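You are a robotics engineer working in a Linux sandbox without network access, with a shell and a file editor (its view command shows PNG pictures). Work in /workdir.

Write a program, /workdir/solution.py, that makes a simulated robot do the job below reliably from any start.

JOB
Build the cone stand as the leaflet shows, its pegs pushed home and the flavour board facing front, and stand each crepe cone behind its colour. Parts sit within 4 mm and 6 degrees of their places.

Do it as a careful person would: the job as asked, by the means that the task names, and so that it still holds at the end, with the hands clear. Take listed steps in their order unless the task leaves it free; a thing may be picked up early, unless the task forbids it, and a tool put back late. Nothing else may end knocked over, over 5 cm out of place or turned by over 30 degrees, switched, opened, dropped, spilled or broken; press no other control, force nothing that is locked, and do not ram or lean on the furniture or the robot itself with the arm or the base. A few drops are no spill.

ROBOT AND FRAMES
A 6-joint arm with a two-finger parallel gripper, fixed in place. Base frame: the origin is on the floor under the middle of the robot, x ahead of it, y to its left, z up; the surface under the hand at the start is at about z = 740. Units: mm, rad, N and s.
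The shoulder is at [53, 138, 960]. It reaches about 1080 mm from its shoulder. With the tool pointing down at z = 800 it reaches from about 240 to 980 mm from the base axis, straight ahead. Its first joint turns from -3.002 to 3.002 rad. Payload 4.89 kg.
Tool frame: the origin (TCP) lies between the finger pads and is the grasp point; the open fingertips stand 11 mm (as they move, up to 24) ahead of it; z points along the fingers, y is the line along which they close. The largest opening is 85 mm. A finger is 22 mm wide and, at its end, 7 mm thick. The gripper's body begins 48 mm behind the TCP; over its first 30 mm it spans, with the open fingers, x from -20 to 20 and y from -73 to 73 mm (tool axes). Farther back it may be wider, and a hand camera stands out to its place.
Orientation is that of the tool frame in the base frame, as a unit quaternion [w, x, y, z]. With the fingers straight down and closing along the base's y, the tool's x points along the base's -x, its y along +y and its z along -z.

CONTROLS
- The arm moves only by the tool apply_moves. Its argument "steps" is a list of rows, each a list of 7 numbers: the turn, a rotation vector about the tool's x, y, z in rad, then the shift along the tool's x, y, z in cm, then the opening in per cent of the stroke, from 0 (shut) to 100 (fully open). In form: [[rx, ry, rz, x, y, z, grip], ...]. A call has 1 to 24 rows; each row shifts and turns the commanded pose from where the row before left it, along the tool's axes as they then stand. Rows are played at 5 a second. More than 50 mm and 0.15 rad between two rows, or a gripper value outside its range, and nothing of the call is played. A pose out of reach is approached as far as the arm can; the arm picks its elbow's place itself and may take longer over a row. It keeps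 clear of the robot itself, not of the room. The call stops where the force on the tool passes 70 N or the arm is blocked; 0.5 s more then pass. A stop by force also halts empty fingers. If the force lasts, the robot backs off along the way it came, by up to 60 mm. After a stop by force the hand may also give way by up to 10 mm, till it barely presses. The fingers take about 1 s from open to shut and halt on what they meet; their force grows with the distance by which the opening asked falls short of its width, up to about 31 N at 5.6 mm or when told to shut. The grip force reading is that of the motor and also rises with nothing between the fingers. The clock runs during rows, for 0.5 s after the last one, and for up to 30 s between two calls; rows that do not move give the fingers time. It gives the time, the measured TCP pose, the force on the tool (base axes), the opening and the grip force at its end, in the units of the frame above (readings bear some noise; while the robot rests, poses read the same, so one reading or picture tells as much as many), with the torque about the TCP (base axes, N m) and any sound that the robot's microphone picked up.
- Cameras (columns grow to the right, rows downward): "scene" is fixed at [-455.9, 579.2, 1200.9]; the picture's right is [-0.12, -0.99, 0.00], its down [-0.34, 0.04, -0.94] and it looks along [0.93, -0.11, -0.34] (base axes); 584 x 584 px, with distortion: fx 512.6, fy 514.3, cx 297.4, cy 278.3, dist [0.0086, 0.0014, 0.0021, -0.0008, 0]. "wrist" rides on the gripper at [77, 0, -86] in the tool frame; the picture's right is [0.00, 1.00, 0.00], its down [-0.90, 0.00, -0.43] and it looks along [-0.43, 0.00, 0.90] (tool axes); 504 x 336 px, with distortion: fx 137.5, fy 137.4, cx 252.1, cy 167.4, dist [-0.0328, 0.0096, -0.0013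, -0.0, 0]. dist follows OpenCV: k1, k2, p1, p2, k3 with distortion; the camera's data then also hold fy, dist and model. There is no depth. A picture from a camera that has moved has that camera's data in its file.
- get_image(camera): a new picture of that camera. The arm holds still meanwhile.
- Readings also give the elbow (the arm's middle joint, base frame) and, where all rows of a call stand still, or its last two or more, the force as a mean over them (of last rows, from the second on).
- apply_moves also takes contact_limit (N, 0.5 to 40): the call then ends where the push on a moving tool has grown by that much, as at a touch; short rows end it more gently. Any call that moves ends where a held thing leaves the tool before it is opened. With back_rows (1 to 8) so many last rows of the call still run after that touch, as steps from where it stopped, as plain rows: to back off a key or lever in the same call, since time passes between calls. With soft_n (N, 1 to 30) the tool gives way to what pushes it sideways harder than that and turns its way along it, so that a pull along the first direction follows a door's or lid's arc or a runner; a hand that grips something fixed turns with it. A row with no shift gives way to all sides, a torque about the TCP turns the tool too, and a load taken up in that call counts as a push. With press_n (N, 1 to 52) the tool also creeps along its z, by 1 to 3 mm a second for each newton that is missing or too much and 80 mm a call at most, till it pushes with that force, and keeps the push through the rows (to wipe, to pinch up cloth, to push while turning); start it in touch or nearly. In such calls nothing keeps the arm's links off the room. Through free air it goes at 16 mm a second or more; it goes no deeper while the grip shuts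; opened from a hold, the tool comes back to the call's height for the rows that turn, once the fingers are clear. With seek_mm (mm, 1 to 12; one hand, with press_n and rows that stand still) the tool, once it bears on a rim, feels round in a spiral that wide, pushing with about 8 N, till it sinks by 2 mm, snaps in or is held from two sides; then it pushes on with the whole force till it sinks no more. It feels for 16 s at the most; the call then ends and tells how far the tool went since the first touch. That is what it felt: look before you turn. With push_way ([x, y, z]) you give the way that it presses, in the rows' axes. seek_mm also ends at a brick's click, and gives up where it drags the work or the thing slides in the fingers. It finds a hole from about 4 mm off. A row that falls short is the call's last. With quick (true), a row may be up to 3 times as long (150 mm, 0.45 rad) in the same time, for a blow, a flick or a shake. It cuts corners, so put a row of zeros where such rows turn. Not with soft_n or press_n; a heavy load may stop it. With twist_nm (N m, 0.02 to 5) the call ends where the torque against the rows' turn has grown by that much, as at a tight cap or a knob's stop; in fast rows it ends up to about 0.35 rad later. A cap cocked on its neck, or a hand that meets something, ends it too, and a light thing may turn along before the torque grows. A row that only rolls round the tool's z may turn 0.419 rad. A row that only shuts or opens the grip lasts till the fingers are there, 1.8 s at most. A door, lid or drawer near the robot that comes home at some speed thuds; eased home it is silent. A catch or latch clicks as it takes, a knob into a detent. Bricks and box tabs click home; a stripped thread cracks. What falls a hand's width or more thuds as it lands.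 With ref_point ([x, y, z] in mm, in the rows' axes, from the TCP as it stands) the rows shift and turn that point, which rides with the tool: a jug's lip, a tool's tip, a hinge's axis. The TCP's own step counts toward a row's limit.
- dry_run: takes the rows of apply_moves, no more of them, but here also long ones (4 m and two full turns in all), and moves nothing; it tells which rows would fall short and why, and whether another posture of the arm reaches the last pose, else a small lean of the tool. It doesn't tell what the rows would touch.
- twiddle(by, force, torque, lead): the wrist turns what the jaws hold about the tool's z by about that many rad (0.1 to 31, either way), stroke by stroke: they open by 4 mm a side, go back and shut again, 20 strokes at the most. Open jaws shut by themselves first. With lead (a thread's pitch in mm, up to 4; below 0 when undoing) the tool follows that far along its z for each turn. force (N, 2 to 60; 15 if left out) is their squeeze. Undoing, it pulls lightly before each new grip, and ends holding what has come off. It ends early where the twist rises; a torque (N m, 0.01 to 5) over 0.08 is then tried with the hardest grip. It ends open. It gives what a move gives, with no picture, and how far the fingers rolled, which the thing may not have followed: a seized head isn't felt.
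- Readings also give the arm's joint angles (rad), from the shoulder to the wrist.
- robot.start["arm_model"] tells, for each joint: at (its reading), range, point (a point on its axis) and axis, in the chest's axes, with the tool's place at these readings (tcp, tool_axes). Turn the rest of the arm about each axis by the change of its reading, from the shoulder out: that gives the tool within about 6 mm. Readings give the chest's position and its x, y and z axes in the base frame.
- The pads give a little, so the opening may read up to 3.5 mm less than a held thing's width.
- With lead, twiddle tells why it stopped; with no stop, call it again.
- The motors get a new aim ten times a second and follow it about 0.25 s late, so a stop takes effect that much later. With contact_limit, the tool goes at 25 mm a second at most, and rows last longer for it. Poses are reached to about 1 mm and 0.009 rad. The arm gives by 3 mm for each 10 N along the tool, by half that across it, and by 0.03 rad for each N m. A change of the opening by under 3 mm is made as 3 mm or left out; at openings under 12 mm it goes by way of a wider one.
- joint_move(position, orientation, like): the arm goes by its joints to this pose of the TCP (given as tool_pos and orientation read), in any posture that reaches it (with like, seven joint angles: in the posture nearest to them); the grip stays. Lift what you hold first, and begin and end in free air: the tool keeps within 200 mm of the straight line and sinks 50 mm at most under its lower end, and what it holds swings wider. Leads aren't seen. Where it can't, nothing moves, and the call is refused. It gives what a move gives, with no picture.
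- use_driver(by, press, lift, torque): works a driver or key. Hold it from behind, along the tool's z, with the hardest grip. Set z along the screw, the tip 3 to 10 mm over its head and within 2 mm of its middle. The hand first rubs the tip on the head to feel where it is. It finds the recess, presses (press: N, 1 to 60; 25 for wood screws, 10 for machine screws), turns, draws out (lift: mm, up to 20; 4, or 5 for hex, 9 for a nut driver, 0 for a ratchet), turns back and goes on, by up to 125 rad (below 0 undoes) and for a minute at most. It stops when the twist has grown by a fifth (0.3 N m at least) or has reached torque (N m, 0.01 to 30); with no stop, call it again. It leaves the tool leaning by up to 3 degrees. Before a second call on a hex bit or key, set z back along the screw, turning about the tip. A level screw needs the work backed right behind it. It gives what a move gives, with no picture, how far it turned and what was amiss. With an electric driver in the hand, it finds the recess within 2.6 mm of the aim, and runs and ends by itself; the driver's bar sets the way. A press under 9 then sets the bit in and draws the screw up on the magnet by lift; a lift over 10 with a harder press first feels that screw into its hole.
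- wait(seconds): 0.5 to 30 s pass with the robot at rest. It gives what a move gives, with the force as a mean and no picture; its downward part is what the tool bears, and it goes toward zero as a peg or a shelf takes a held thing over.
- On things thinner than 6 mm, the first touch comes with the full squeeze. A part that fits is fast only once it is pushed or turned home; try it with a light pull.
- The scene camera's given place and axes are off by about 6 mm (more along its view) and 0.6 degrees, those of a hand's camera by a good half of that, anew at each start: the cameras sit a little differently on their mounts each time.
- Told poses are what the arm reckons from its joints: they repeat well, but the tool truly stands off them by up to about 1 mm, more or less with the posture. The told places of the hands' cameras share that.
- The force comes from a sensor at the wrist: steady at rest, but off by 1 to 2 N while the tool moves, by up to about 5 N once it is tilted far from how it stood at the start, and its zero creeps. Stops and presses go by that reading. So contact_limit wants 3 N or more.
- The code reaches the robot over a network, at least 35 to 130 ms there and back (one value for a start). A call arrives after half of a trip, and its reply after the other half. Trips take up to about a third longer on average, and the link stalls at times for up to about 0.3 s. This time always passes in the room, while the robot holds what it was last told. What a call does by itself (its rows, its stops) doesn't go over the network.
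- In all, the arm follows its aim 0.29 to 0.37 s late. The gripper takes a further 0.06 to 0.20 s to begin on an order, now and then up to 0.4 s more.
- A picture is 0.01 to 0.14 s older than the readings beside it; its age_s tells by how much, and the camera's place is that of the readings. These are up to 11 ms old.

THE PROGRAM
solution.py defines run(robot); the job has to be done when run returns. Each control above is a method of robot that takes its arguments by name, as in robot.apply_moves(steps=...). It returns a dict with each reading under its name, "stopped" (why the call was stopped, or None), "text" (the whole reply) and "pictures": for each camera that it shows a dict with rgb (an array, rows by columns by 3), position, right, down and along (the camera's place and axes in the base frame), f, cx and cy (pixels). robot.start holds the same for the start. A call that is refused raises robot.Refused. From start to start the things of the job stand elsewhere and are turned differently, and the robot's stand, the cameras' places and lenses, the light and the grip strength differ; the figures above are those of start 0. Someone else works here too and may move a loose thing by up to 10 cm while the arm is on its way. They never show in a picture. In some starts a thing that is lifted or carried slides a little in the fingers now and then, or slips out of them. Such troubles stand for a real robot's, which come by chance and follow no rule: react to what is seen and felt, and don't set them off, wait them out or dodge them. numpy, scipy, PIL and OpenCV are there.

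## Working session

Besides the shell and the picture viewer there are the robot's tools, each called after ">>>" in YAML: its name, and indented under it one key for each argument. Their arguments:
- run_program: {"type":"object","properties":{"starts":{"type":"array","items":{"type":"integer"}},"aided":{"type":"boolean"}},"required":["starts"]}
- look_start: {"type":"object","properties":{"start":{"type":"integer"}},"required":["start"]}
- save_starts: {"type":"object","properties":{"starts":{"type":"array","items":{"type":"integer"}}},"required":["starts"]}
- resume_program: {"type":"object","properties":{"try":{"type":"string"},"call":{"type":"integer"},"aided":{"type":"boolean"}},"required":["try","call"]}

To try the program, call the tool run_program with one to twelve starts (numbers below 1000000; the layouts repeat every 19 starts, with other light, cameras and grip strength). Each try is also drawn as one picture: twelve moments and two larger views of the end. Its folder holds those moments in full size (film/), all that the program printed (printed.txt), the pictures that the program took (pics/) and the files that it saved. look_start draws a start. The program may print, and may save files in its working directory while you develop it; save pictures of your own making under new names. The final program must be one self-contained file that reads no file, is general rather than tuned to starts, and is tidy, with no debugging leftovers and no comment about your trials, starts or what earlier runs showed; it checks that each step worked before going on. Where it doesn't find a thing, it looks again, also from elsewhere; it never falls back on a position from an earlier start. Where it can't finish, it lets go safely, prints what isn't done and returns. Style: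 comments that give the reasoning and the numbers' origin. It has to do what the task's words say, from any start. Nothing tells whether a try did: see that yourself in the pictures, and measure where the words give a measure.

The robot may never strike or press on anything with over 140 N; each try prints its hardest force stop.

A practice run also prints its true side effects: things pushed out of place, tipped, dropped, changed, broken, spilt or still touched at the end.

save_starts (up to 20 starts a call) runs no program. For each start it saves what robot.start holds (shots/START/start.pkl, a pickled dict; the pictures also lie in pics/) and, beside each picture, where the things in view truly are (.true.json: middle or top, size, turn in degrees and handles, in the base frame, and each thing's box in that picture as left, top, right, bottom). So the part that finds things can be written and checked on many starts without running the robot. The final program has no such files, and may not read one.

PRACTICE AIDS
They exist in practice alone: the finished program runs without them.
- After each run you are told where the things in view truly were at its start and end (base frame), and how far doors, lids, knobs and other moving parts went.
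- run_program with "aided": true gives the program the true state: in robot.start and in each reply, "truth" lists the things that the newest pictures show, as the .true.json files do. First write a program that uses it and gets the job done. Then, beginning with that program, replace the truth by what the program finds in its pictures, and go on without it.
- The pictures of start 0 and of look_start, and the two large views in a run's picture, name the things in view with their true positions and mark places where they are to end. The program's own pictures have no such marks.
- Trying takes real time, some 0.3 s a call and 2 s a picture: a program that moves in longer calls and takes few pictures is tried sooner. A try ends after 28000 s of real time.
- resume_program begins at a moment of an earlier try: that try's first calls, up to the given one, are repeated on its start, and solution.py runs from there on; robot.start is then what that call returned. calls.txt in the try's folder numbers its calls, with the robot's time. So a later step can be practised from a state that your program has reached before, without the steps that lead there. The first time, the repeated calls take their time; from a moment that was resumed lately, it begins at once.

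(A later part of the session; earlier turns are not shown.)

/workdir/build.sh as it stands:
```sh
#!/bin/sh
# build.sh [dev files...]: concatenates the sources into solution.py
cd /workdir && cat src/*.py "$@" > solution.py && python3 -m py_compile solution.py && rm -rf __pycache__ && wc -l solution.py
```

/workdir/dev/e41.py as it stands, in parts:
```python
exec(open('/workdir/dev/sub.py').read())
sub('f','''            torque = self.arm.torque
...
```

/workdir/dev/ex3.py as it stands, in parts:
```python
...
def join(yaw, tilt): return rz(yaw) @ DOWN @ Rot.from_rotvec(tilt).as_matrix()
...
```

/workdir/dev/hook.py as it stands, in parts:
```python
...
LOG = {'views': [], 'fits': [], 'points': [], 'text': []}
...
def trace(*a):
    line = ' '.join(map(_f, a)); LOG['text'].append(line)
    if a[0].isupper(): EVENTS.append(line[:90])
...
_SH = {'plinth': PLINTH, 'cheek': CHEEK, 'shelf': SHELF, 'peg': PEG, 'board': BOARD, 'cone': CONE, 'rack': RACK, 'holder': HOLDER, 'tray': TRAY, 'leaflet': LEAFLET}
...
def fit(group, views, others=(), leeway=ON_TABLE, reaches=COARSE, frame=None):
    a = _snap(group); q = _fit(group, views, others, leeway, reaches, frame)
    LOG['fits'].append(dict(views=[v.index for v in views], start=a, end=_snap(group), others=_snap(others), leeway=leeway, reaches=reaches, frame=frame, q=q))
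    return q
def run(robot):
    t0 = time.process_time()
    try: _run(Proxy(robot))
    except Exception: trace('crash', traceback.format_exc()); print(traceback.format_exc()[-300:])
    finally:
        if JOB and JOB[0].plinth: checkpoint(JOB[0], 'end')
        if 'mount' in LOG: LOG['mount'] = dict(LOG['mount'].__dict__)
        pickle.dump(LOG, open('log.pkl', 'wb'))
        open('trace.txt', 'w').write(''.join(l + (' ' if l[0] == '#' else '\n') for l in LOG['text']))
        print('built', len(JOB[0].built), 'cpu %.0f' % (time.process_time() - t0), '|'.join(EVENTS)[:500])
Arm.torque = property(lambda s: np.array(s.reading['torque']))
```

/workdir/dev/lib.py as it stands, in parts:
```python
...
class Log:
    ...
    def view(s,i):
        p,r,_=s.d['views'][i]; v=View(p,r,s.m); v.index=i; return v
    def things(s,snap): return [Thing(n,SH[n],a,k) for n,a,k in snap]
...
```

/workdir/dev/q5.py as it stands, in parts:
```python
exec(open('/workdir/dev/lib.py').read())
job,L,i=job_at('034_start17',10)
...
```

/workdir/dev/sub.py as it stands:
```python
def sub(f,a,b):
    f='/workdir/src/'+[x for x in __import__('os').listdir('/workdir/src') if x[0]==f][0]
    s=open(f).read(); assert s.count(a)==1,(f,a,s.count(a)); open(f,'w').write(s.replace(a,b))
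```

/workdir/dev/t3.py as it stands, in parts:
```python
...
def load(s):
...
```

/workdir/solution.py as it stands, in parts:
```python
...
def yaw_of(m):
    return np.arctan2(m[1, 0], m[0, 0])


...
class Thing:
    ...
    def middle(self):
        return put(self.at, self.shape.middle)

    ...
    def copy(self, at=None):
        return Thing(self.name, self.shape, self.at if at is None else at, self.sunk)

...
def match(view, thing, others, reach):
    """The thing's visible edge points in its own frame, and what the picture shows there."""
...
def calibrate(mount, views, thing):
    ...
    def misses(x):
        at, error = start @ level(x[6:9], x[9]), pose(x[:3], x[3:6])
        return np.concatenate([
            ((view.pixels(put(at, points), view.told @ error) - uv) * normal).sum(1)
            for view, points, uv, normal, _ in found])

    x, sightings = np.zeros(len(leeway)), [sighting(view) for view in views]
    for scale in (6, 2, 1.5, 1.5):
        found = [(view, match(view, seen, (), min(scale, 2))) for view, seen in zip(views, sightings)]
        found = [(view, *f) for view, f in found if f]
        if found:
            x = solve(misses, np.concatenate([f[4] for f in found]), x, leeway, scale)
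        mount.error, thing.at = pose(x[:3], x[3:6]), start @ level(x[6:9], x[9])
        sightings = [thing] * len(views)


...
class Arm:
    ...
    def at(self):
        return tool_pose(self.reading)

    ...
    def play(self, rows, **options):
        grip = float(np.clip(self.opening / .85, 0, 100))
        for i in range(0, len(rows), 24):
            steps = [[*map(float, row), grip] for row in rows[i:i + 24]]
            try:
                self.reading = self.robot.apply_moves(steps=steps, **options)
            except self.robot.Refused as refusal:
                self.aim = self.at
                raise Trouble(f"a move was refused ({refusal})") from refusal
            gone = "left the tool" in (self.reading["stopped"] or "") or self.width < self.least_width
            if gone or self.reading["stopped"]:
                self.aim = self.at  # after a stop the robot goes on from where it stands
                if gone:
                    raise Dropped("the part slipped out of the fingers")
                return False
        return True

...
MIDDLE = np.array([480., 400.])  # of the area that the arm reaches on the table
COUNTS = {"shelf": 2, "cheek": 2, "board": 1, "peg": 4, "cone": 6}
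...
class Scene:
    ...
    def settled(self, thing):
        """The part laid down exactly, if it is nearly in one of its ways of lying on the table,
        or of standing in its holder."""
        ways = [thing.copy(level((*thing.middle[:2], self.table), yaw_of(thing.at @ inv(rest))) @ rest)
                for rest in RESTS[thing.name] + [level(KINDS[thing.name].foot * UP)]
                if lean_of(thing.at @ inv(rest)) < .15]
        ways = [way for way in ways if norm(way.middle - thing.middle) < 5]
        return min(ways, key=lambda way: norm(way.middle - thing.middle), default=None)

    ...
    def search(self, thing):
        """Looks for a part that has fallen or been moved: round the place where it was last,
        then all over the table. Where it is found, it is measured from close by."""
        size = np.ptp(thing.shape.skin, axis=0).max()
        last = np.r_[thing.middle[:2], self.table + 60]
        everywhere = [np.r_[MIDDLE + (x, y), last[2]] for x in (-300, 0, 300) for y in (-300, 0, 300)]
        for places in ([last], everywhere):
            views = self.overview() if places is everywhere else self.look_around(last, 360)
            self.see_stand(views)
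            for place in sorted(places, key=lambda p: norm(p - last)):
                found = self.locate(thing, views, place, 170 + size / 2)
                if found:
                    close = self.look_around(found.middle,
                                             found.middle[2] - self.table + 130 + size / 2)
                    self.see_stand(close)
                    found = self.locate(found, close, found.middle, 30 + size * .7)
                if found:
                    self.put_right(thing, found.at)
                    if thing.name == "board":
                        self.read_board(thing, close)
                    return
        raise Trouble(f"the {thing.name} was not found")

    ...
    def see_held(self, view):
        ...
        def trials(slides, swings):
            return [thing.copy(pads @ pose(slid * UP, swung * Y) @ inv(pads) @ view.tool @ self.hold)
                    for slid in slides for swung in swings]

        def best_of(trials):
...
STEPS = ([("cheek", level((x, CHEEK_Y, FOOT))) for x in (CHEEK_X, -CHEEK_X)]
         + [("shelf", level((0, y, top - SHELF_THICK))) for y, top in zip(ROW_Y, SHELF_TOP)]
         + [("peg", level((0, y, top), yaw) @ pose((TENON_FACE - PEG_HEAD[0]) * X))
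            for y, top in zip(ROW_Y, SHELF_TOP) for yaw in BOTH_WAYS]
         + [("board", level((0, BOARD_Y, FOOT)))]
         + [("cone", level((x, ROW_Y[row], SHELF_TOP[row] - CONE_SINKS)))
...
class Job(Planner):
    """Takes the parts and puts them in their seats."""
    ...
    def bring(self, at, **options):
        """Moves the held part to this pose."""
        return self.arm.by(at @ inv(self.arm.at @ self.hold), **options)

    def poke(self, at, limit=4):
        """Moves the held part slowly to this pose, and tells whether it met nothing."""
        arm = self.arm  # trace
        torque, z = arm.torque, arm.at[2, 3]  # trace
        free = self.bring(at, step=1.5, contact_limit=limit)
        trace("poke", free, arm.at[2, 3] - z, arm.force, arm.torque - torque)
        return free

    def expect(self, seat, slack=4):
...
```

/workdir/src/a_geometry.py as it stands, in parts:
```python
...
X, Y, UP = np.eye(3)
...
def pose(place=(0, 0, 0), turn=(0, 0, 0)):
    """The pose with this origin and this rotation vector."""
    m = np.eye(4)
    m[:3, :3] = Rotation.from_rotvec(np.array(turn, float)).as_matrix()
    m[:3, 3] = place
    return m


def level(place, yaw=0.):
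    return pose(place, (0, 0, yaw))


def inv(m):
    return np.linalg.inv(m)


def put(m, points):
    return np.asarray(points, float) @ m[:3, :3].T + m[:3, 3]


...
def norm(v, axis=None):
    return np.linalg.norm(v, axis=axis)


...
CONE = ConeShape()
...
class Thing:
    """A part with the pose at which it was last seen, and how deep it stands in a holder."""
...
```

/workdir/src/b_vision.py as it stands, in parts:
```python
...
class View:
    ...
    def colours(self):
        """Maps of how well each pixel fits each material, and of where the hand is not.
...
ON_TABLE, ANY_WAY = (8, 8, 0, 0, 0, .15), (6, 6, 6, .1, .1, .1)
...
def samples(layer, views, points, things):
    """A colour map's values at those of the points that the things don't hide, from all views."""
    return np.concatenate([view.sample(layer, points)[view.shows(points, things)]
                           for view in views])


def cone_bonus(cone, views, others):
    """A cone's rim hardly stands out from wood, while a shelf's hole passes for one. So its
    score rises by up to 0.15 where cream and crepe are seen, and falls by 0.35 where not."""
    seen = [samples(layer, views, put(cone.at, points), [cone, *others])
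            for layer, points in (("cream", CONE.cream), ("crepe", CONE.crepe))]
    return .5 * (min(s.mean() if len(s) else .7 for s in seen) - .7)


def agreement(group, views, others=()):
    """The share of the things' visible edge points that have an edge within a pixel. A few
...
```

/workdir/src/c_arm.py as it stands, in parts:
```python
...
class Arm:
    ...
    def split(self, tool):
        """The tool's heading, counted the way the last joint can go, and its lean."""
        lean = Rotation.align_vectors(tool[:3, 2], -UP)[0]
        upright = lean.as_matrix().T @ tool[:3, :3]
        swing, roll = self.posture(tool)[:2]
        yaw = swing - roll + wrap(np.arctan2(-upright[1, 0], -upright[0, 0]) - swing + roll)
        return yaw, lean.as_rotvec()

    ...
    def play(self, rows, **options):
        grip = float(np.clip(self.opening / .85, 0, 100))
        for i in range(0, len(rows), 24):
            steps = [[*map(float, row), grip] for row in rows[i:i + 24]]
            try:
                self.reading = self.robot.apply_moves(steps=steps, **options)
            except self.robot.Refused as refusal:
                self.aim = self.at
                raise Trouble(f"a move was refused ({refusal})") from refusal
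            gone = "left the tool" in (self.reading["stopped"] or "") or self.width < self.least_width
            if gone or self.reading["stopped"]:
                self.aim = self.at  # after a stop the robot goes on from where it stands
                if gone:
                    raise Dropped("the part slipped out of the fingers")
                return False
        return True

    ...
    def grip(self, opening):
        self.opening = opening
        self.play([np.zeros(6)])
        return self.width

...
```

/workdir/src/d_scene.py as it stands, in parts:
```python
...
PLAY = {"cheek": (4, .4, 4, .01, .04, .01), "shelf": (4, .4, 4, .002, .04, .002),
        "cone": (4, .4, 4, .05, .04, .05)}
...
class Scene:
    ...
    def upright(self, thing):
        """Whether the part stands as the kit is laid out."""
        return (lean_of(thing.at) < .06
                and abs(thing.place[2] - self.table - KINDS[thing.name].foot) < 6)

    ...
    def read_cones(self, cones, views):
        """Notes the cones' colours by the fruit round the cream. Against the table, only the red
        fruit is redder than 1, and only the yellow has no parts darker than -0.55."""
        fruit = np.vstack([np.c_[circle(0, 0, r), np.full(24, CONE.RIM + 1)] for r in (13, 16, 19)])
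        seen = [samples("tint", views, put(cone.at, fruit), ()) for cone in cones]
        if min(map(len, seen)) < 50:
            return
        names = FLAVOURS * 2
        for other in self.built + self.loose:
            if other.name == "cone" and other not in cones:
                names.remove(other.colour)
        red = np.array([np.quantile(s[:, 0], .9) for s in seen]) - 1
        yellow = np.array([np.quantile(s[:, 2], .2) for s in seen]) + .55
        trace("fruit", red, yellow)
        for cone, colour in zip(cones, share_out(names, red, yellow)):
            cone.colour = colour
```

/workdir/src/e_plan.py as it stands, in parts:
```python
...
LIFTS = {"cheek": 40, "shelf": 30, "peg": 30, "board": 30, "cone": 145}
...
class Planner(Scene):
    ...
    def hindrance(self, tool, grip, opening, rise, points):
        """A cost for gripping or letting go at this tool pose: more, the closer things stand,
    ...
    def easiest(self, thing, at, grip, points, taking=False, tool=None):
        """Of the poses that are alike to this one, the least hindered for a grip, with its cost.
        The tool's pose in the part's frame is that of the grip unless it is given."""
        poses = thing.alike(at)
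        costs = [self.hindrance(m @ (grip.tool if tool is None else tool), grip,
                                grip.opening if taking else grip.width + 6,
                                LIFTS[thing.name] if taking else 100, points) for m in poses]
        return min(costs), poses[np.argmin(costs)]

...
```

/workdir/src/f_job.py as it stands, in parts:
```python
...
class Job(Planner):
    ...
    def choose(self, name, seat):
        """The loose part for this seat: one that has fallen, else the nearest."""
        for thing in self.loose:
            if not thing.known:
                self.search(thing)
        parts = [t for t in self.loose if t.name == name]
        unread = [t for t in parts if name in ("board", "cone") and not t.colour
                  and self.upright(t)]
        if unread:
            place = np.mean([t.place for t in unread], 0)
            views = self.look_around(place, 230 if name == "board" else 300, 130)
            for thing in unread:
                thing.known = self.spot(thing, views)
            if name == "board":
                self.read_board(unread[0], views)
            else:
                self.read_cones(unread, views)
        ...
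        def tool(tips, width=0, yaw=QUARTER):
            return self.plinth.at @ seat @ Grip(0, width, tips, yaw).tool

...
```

View /workdir/v/a.png

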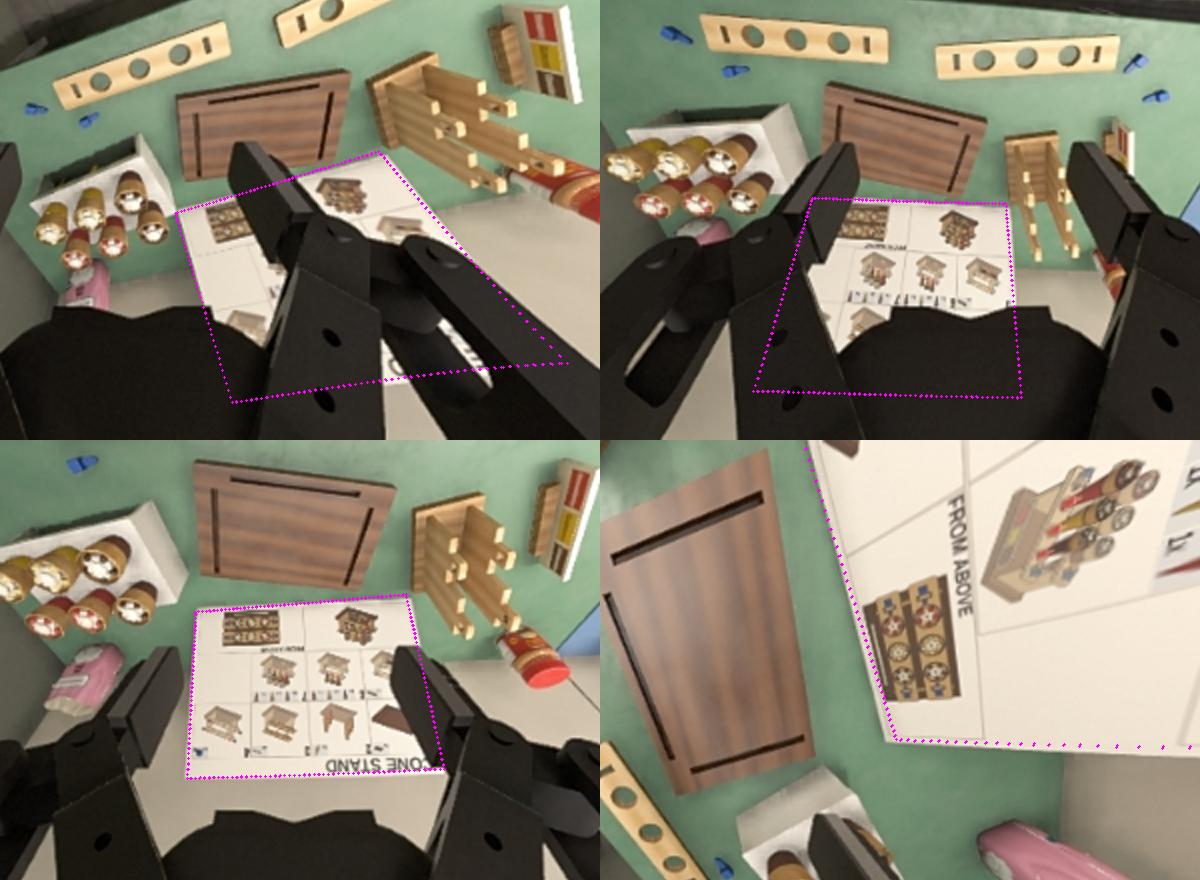

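```bash
cd /workdir && cat > dev/q2.py <<'E'
exec(open('/workdir/dev/lib.py').read())
from multiprocessing import Pool
def agr(t,views,others):
    seen=[samples(l,views,put(t.at,p),[t,*others]) for l,p in (('cream',CONE.cream),('crepe',CONE.crepe))]
    return [agreement([t],views,others)-cone_bonus(t,views,others)]+[s.mean() if len(s) else .7 for s in seen]
def one(run):
    L=Log(run); R={k:[] for k in 'sits empty held gone far hole near nearhole'.split()}
    F=[f for f in L.fits if f['end'][0][0]=='cone']
    sits=[f for f in F if tuple(f['leeway'])==(3,3,3,.03,.03,.03)][:12]
    seats=[f['start'][0] for f in sits if len(f['views'])==1]
    k=0
    for f in sits:
        V=[L.view(i) for i in f['views']]; o=L.things(f['others']); t=L.things(f['end'])[0]
        R['sits'].append(agr(t,V,o))
        if len(V)==1:
            k+=1
            for s in seats[k:k+2]:
                t2=L.things([s])[0]; fit([t2],V,o+[t],(3,3,3,.03,.03,.03),frame=level(t2.middle)); R['empty'].append(agr(t2,V,o+[t]))
    held={}
    for f in F:
        if tuple(f['leeway'])==PLAY['cone']:
            if f['views'][0] not in held or f['q']>held[f['views'][0]]['q']: held[f['views'][0]]=f
    for i,f in list(held.items())[::2]:
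        v=L.view(i); t=L.things(f['end'])[0]; o=L.things(f['others']); R['held'].append(agr(t,[v],o))
        last=(v,t,f)
    if held:
      v0,t0,f0=last; hold=inv(v0.tool)@t0.at; fr=inv(v0.tool)@f0['frame']
      for i in [f['views'][0] for f in sits if len(f['views'])==1][:2]+[min(held)-2,min(held)-3]:
        v=L.view(i)
        for sl in (0,12,24):
            t=Thing('cone',CONE,v.tool@fr@pose(sl*UP)@inv(fr)@hold); fit([t],[v],[],PLAY['cone'],(3,2,1.5,1.5),v.tool@fr); R['gone'].append(agr(t,[v],[]))
    spots=[f for f in F if tuple(f['leeway'])==ON_TABLE and f['frame'] is not None]
    far=[f for f in spots if len(f['views'])==4][:6]; near=[f for f in spots if len(f['views'])==1][:12]
    for key,fs in (('far',far),('near',near)):
        for f in fs: R[key].append(agr(L.things(f['end'])[0],[L.view(i) for i in f['views']],L.things(f['others'])))
    for f in near[2::2]:
        V=[L.view(i) for i in f['views']]; o=L.things(f['others'])+L.things(f['end'])
        for g in near[:near.index(f) if 0 else [id(x) for x in near].index(id(f)):2]:
            t=L.things(g['end'])[0]
            if norm(t.place-o[-1].place)>30: fit([t],V,o); R['nearhole'].append(agr(t,V,o))
    return run,R
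runs='034_start9 034_start11 034_start13 034_start14 034_start16 034_start1 034_start18 032_start14 031_start0 031_start7'.split()
with Pool(2) as P: res=P.map(one,runs)
pickle.dump(res,open('/workdir/v/q2.pkl','wb'))
E
cat > dev/q2b.py <<'E'
import pickle,numpy as np
np.set_printoptions(suppress=True,precision=2,linewidth=200)
res=pickle.load(open('/workdir/v/q2.pkl','rb'))
for k in res[0][1]:
    A=np.array([a for r,R in res for a in R[k]])
    if not len(A): continue
    print(k,len(A),'edge',np.percentile(A[:,0],[0,5,50,95,100]),'cream',np.percentile(A[:,1],[0,5,50,95,100]),'crepe',np.percentile(A[:,2],[0,5,50,95,100]))
    s=A[:,0]+.5*(np.minimum(A[:,1]/.9,A[:,2]/.6).clip(0,1)-.7); print('     score',np.percentile(s,[0,5,50,95,100]))
E
time python3 dev/q2.py; python3 dev/q2b.py
```

```text
sits 100 edge [0.6  0.61 0.85 0.92 0.94] cream [0.93 0.98 1.   1.   1.  ] crepe [0.58 0.66 0.82 0.94 0.97]
     score [0.75 0.76 1.   1.07 1.09]
empty 73 edge [0.   0.23 0.42 0.52 0.61] cream [0.02 0.03 0.47 0.74 0.86] crepe [0.03 0.04 0.26 0.65 0.7 ]
     score [-0.07 -0.02  0.14  0.38  0.46]
held 107 edge [0.56 0.75 0.86 0.92 0.94] cream [0.53 0.87 0.99 1.   1.  ] crepe [0.71 0.79 0.87 0.96 0.99]
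     score [0.71 0.89 1.01 1.07 1.09]
gone 108 edge [0.32 0.34 0.46 0.59 0.63] cream [0.   0.08 0.45 0.89 1.  ] crepe [0.02 0.08 0.26 0.41 0.46]
     score [-0.01  0.08  0.31  0.47  0.54]
far 60 edge [0.62 0.66 0.85 0.93 0.94] cream [0.96 0.97 1.   1.   1.  ] crepe [0.47 0.48 0.61 0.72 0.74]
     score [0.73 0.75 0.99 1.06 1.08]
near 103 edge [0.41 0.75 0.86 0.96 0.97] cream [0.91 0.98 1.   1.   1.  ] crepe [0.22 0.33 0.6  0.75 0.8 ]
     score [0.32 0.71 0.97 1.07 1.11]
nearhole 123 edge [0.   0.16 0.26 0.42 0.49] cream [0.   0.   0.85 1.   1.  ] crepe [0.   0.   0.   0.08 0.7 ]
     score [-0.22 -0.19 -0.07  0.1   0.14]
real	0m33.456s
user	0m51.515s
sys	0m2.747s
```

```bash
cd /workdir && python3 - <<'E'
import pickle,numpy as np
np.set_printoptions(suppress=True,precision=2,linewidth=200)
res=pickle.load(open('/workdir/v/q2.pkl','rb'))
for r,R in res:
    A=np.array(R['near'])
    if len(A): print(r,A[np.argsort(A[:,2])[:3]].ravel(), A[:,0].min())
for c in (.45,.5,.55,.6):
  print(c,*['%s %.2f'%(k,f(A[:,0]+.5*(np.minimum(A[:,1]/.9,A[:,2]/c).clip(0,1)-.7))) for k,f in (('empty',np.max),('gone',np.max),('nearhole',np.max),('near',lambda s:np.sort(s)[1]),('far',np.min)) for A in [np.array([a for r,R in res for a in R[k]])]])
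E
grep "spot cone" runs/034_start*/trace.txt | sed 's/.*034_//; s/trace.txt:[#0-9 ]*//' | sort -k4 -n | head -12
```

```text
034_start9 [0.96 0.99 0.37 0.93 1.   0.41 0.89 0.98 0.42] 0.7827802010874402
034_start11 [0.83 1.   0.27 0.84 1.   0.33 0.49 0.94 0.34] 0.48518594529485515
034_start13 [0.9  1.   0.47 0.97 1.   0.47 0.97 1.   0.5 ] 0.8185935200311086
034_start16 [0.94 1.   0.48 0.96 1.   0.48 0.93 1.   0.53] 0.8639728971259908
034_start1 [0.83 1.   0.27 0.84 1.   0.33 0.49 0.94 0.34] 0.48518594529485515
034_start18 [0.9  0.99 0.45 0.84 0.97 0.49 0.96 1.   0.49] 0.7734918423334455
032_start14 [0.75 0.99 0.22 0.84 1.   0.26 0.41 0.91 0.32] 0.40724310587514123
031_start0 [0.88 1.   0.4  0.96 1.   0.42 0.86 1.   0.44] 0.8353501744262063
031_start7 [0.93 0.99 0.44 0.93 1.   0.44 0.9  1.   0.45] 0.8286732938007167
0.45 empty 0.57 gone 0.64 nearhole 0.18 near 0.51 far 0.77
0.5 empty 0.53 gone 0.60 nearhole 0.16 near 0.48 far 0.77
0.55 empty 0.49 gone 0.56 nearhole 0.14 near 0.45 far 0.76
0.6 empty 0.46 gone 0.54 nearhole 0.14 near 0.42 far 0.73
start1/spot cone 0.74 [0.243 0.387 0.000]
start1/spot cone 0.77 [0.127 -0.239 0.000]
start1/spot cone 0.79 [1.2 0.8 0.0]
start1/spot cone 0.81 [0.393 0.480 0.000]
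start1/spot cone 0.81 [0.7 0.6 0.0]
start1/spot cone 0.81 [0.8 0.8 0.0]
start1/spot cone 0.82 [0.9 0.7 0.0]
start1/spot cone 0.84 [0.7 1.2 0.0]
start1/spot cone 0.84 [1.6 0.7 0.0]
start1/spot cone 0.85 [0.7 0.0 0.0]
start1/spot cone 0.85 [0.9 0.1 0.0]
start1/spot cone 0.86 [-0.031 -0.097 0.000]
```

```bash
cd /workdir && cat > dev/e42.py <<'E'
exec(open('/workdir/dev/sub.py').read())
sub('b','''    seen = [samples(layer, views, put(cone.at, points), [cone, *others])
            for layer, points in (("cream", CONE.cream), ("crepe", CONE.crepe))]
    return .5 * (min(s.mean() if len(s) else .7 for s in seen) - .7)
''','''    # The crepe's band is so narrow that half of its points take on their neighbours' colours.
    seen = [samples(layer, views, put(cone.at, points), [cone, *others]) / enough
            for layer, points, enough in (("cream", CONE.cream, .9), ("crepe", CONE.crepe, .45))]
    return .5 * (min(1, *[s.mean() if len(s) else .7 for s in seen]) - .7)
''')
sub('d','''            if other.name == "cone" and other not in cones:
''','''            if other.name == "cone" and other not in cones and other.colour in names:
''')
sub('f','''        unread = [t for t in parts if name in ("board", "cone") and not t.colour
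                  and self.upright(t)]
''','''        unread = [t for t in parts if not t.colour
                  and (name == "cone" or name == "board" and self.upright(t))]
''')
sub('e','''        costs = [self.hindrance(m @ (grip.tool if tool is None else tool), grip,
                                grip.opening if taking else grip.width + 6,
                                LIFTS[thing.name] if taking else 100, points) for m in poses]
''','''        rise = LIFTS[thing.name] if taking else 100 if thing.name == "cone" else 45
        costs = [self.hindrance(m @ (grip.tool if tool is None else tool), grip,
                                grip.opening if taking else grip.width + 6, rise, points)
                 for m in poses]
''')
E
python3 dev/e42.py; grep -E "DROPPED|^[#0-9 ]*found" runs/0[1-3]*/trace.txt | sed 's/runs.//; s/.trace.txt:[#0-9 ]*/ /; s/the part slipped out of the fingers//' | grep -A1 DROPPED | grep -v "^--" | grep -v -E "032_start(13|9|15|16|14)|031_start(2|9)" | cut -c1-130
```

```text
017_start0 DROPPED cone  [841.3 290.4 868.8]
017_start0 found [842.4 290.6 813.7] [-0.0 0.0 1.0] truth (841.00 290.00 814.00) 0
017_start1 DROPPED peg  [720.9 267.7 932.4]
017_start1 found [742.5 286.7 759.7] [-1.0 -0.1 -0.0] truth (742.00 297.00 748.00) 0
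017_start3 DROPPED shelf  [305.4 362.3 791.3]
017_start3 found [303.7 359.4 745.7] [0.0 0.0 1.0] truth (305.00 360.00 746.00) 0
017_start3 DROPPED peg  [123.4 519.0 959.1]
017_start3 found [21.2 622.3 747.3] [0.0 1.0 0.0] truth (22.00 622.00 748.00) 90
032_start2 found [626.6 255.7 748.0] [0.0 0.0 1.0] truth (629.00 255.00 748.00) 0
034_start17 DROPPED peg  [742.6 346.0 964.8]
034_start17 found [738.4 289.8 748.0] [0.0 0.0 1.0] truth (738.00 289.00 748.00) 0
034_start17 DROPPED peg  [640.3 291.5 859.8]
034_start17 found [614.6 272.4 748.0] [0.0 0.0 1.0] truth (614.00 273.00 748.00) 0
```

```bash
cd /workdir && cat > final.sh <<'E'
#!/bin/sh
# builds the final program: the sources without their trace lines
cd /workdir && cat src/*.py | grep -v -E '^\s*trace\(|# trace$' > solution.py && python3 -m py_compile solution.py && rm -rf __pycache__ && wc -l solution.py
grep -n trace solution.py; awk 'length>100{print FNR": "$0}' solution.py; python3 -m pyflakes solution.py 2>/dev/null
E
chmod +x final.sh; cat > dev/e43.py <<'E'
exec(open('/workdir/dev/sub.py').read())
sub('b','''        found = [(view, match(view, seen, (), min(scale, 2))) for view, seen in zip(views, sightings)]
        found = [(view, *f) for view, f in found if f]
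''','''        found = [match(view, seen, (), min(scale, 2)) for view, seen in zip(views, sightings)]
        found = [(view, *f) for view, f in zip(views, found) if f]
''')
sub('c','''            gone = "left the tool" in (self.reading["stopped"] or "") or self.width < self.least_width
            if gone or self.reading["stopped"]:
''','''            stopped = self.reading["stopped"] or ""
            gone = "left the tool" in stopped or self.width < self.least_width
            if gone or stopped:
''')
sub('d','''        everywhere = [np.r_[MIDDLE + (x, y), last[2]] for x in (-300, 0, 300) for y in (-300, 0, 300)]
''','''        everywhere = [np.r_[MIDDLE + step, last[2]]
                      for step in itertools.product((-300, 0, 300), repeat=2)]
''')
sub('d','''            return [thing.copy(pads @ pose(slid * UP, swung * Y) @ inv(pads) @ view.tool @ self.hold)
                    for slid in slides for swung in swings]
''','''            between = inv(pads) @ view.tool @ self.hold
            return [thing.copy(pads @ pose(slid * UP, swung * Y) @ between)
                    for slid in slides for swung in swings]
''')
sub('d','''        ways = [thing.copy(level((*thing.middle[:2], self.table), yaw_of(thing.at @ inv(rest))) @ rest)
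''','''        place = (*thing.middle[:2], self.table)
        ways = [thing.copy(level(place, yaw_of(thing.at @ inv(rest))) @ rest)
''')
sub('f','''        free = self.bring(at, step=1.5, contact_limit=limit)
        trace("poke", free, arm.at[2, 3] - z, arm.force, arm.torque - torque)
        return free
''','''        return self.bring(at, step=1.5, contact_limit=limit)
''')
sub('f','''        arm = self.arm  # trace
        torque, z = arm.torque, arm.at[2, 3]  # trace
''','')
E
python3 dev/e43.py; cat >> dev/hook.py <<'E'
_poke = Job.poke
def poke(self, at, limit=4):
    arm = self.arm; torque, z = arm.torque, arm.at[2, 3]; free = _poke(self, at, limit)
    trace("poke", free, arm.at[2, 3] - z, arm.force, arm.torque - torque); return free
Job.poke = poke
def verdict():
    T = max([v[2] or [] for v in LOG['views'][-4:]], key=len)
    for v in LOG['views'][-4:]: T = T + [t for t in v[2] or [] if all(norm(np.subtract(t['centre'], u['centre'])) > 5 or t['name'] != u['name'] for u in T)]
    P = [t for t in T if 'plinth' in t['name']]
    if not P: return 'no truth'
    P = level(np.subtract(P[0]['centre'], 13 * UP), np.radians(P[0]['yaw'])); out = []
    for name, seat in STEPS:
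        C = [t for t in T if (name if name != 'cone' else 'crepe') in t['name']]
        mid = put(P @ seat, _SH[name].middle)
        if C:
            t = min(C, key=lambda t: norm(mid - t['centre'])); out.append((name, norm(mid - t['centre']), t['tilt'], t['name'].split()[0][0]))
    return 'seen %d worst %s tilt %d %s' % (len(out), ' '.join('%s %.1f' % (n, max([o[1] for o in out if o[0] == n], default=-1)) for n in COUNTS), max(o[2] for o in out), ''.join(o[3] for o in out if o[0] == 'cone'))
E
python3 - <<'E'
s=open('/workdir/dev/hook.py').read()
s=s.replace("'|'.join(EVENTS)[:500])","verdict() if LOG['views'] else '', '|'.join(EVENTS)[:500])")
open('/workdir/dev/hook.py','w').write(s)
E
./final.sh; ./build.sh dev/hook.py; cat > dev/q6.py <<'E'
import sys,pickle,glob
src=open('/workdir/solution.py').read(); exec(src)
for r in sys.argv[1:]:
    LOG.update(pickle.load(open(f'/workdir/runs/{r}/log.pkl','rb'))); print(r,verdict())
E
python3 dev/q6.py 034_start9 034_start11 034_start13 034_start16 034_start1 034_start18 031_start0; grep -h closing runs/034_start{9,11,13,16,1,18}/trace.txt | awk '{printf "%s/%s ",$2,$4; if(NR%16==0)print ""}'; echo;  for r in 9 11 13 16 1 18; do echo -n "$r: "; awk '/== point .* cone/{p=1} p&&/gripped/{printf "%s/%s ",$2,$3} p&&/ held /{s=$NF} p&&/^after/{printf "(%s | ",s}' runs/034_start$r/trace.txt; echo; done
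```

```text
2168 solution.py
2302 solution.py
034_start9 seen 15 worst shelf 0.7 cheek 0.8 board 1.1 peg 1.4 cone 1.2 tilt 0 yrbyrb
034_start11 seen 15 worst shelf 1.2 cheek 1.0 board 1.2 peg 2.9 cone 2.2 tilt 0 yrbyrb
034_start13 seen 15 worst shelf 1.2 cheek 1.7 board 0.4 peg 1.8 cone 1.8 tilt 0 yrbyrb
034_start16 seen 15 worst shelf 1.2 cheek 0.8 board 0.5 peg 2.0 cone 1.6 tilt 0 yrbyrb
034_start1 seen 15 worst shelf 1.1 cheek 1.3 board 0.4 peg 2.4 cone 2.2 tilt 0 yrbyrb
034_start18 seen 15 worst shelf 1.5 cheek 1.1 board 0.2 peg 2.3 cone 1.8 tilt 0 yrbyrb
031_start0 seen 15 worst shelf 1.0 cheek 1.0 board 0.5 peg 2.2 cone 1.5 tilt 0 yrbyrb
49.40/0.50 49.00/0.20 48.80/1.20 49.40/0.50 49.00/0.20 48.80/1.30 49.40/0.100 49.00/0.70 48.80/0.50 48.60/0.70 49.40/0.60 49.00/0.80 48.80/1.30 49.40/1.00 49.00/0.40 48.80/1.60 
49.40/0.30 49.00/0.80 48.80/1.90 49.40/0.80 49.00/0.50 48.80/1.30 49.40/0.40 49.00/0.80 48.80/0.90 49.40/0.70 49.00/0.30 48.80/1.00 49.40/0.80 49.00/0.50 48.80/1.60 49.40/1.00 
49.00/0.40 48.80/0.40 48.60/1.20 49.40/0.20 49.00/0.60 48.80/0.100 48.60/0.80 49.40/0.90 49.00/0.60 48.80/1.40 49.40/0.40 49.00/0.100 48.80/1.10 49.40/0.30 49.00/1.10 49.40/0.20 
49.00/0.000 48.80/1.00 49.40/0.60 49.00/0.20 48.80/2.30 49.40/0.90 49.00/0.80 48.80/2.40 49.40/0.100 49.00/0.50 48.80/0.80 48.60/1.70 49.40/0.70 49.00/0.40 48.80/0.90 49.40/1.00 
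49.00/0.80 48.80/1.60 49.40/1.20 49.00/0.30 48.80/1.70 49.40/0.70 49.00/0.20 48.80/1.90 49.40/1.10 49.00/0.90 48.80/2.00 49.40/0.20 49.00/1.20 49.40/0.50 49.00/0.100 48.80/2.10 
49.40/0.90 49.00/1.00 48.80/1.50 49.40/0.90 49.00/0.60 48.80/2.10 49.40/1.70 49.00/1.10 49.40/0.20 49.00/1.20 49.40/0.70 49.00/0.80 48.80/1.20 49.40/0.30 49.00/0.70 48.80/1.00 
49.40/0.90 49.00/0.40 48.80/1.30 49.40/0.30 49.00/1.00 48.80/1.10 49.40/0.70 49.00/1.10 49.40/1.60 49.00/0.20 48.80/1.30 
9: 49.10/1.20 (-0.6] | 49.10/1.30 (-1.0] | 49.10/0.70 (-1.4] | 49.10/1.30 (-1.5] | 49.10/1.60 (-1.5] | 49.10/1.90 (-0.6] | 
11: 49.20/1.30 (-1.4] | 49.20/0.90 (-1.6] | 49.20/1.00 (-1.3] | 49.20/1.60 (-1.3] | 49.20/1.20 (-2.1] | 49.20/0.80 (-2.1] | 
13: 49.70/1.40 (-0.3] | 49.10/1.10 (-0.481] | 49.70/1.10 (-1.2] | 49.10/1.00 (-1.5] | 49.10/2.30 (-0.8] | 49.10/2.40 (-0.6] | 
16: 49.60/1.70 (0.2] | 49.60/0.90 (-1.4] | 49.60/1.60 (-1.7] | 49.60/1.70 (-1.0] | 49.30/1.90 (-0.5] | 49.60/2.00 (-1.2] | 
1: 49.50/1.20 (-0.222] | 49.20/2.10 (-0.0] | 49.20/1.50 (-1.0] | 49.20/2.10 (-1.7] | 50.20/1.10 (-1.0] | 49.20/1.20 (-0.345] | 
18: 49.50/1.20 (-0.3] | 49.50/1.00 (-0.8] | 49.50/1.30 (-1.2] | 49.50/1.10 (8.3] | 49.50/1.10 (-0.2] | 49.50/1.30 (-0.1] | 
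```

```bash
cd /workdir && ./final.sh && wc -l solution.py && ls
```

```text
2168 solution.py
```

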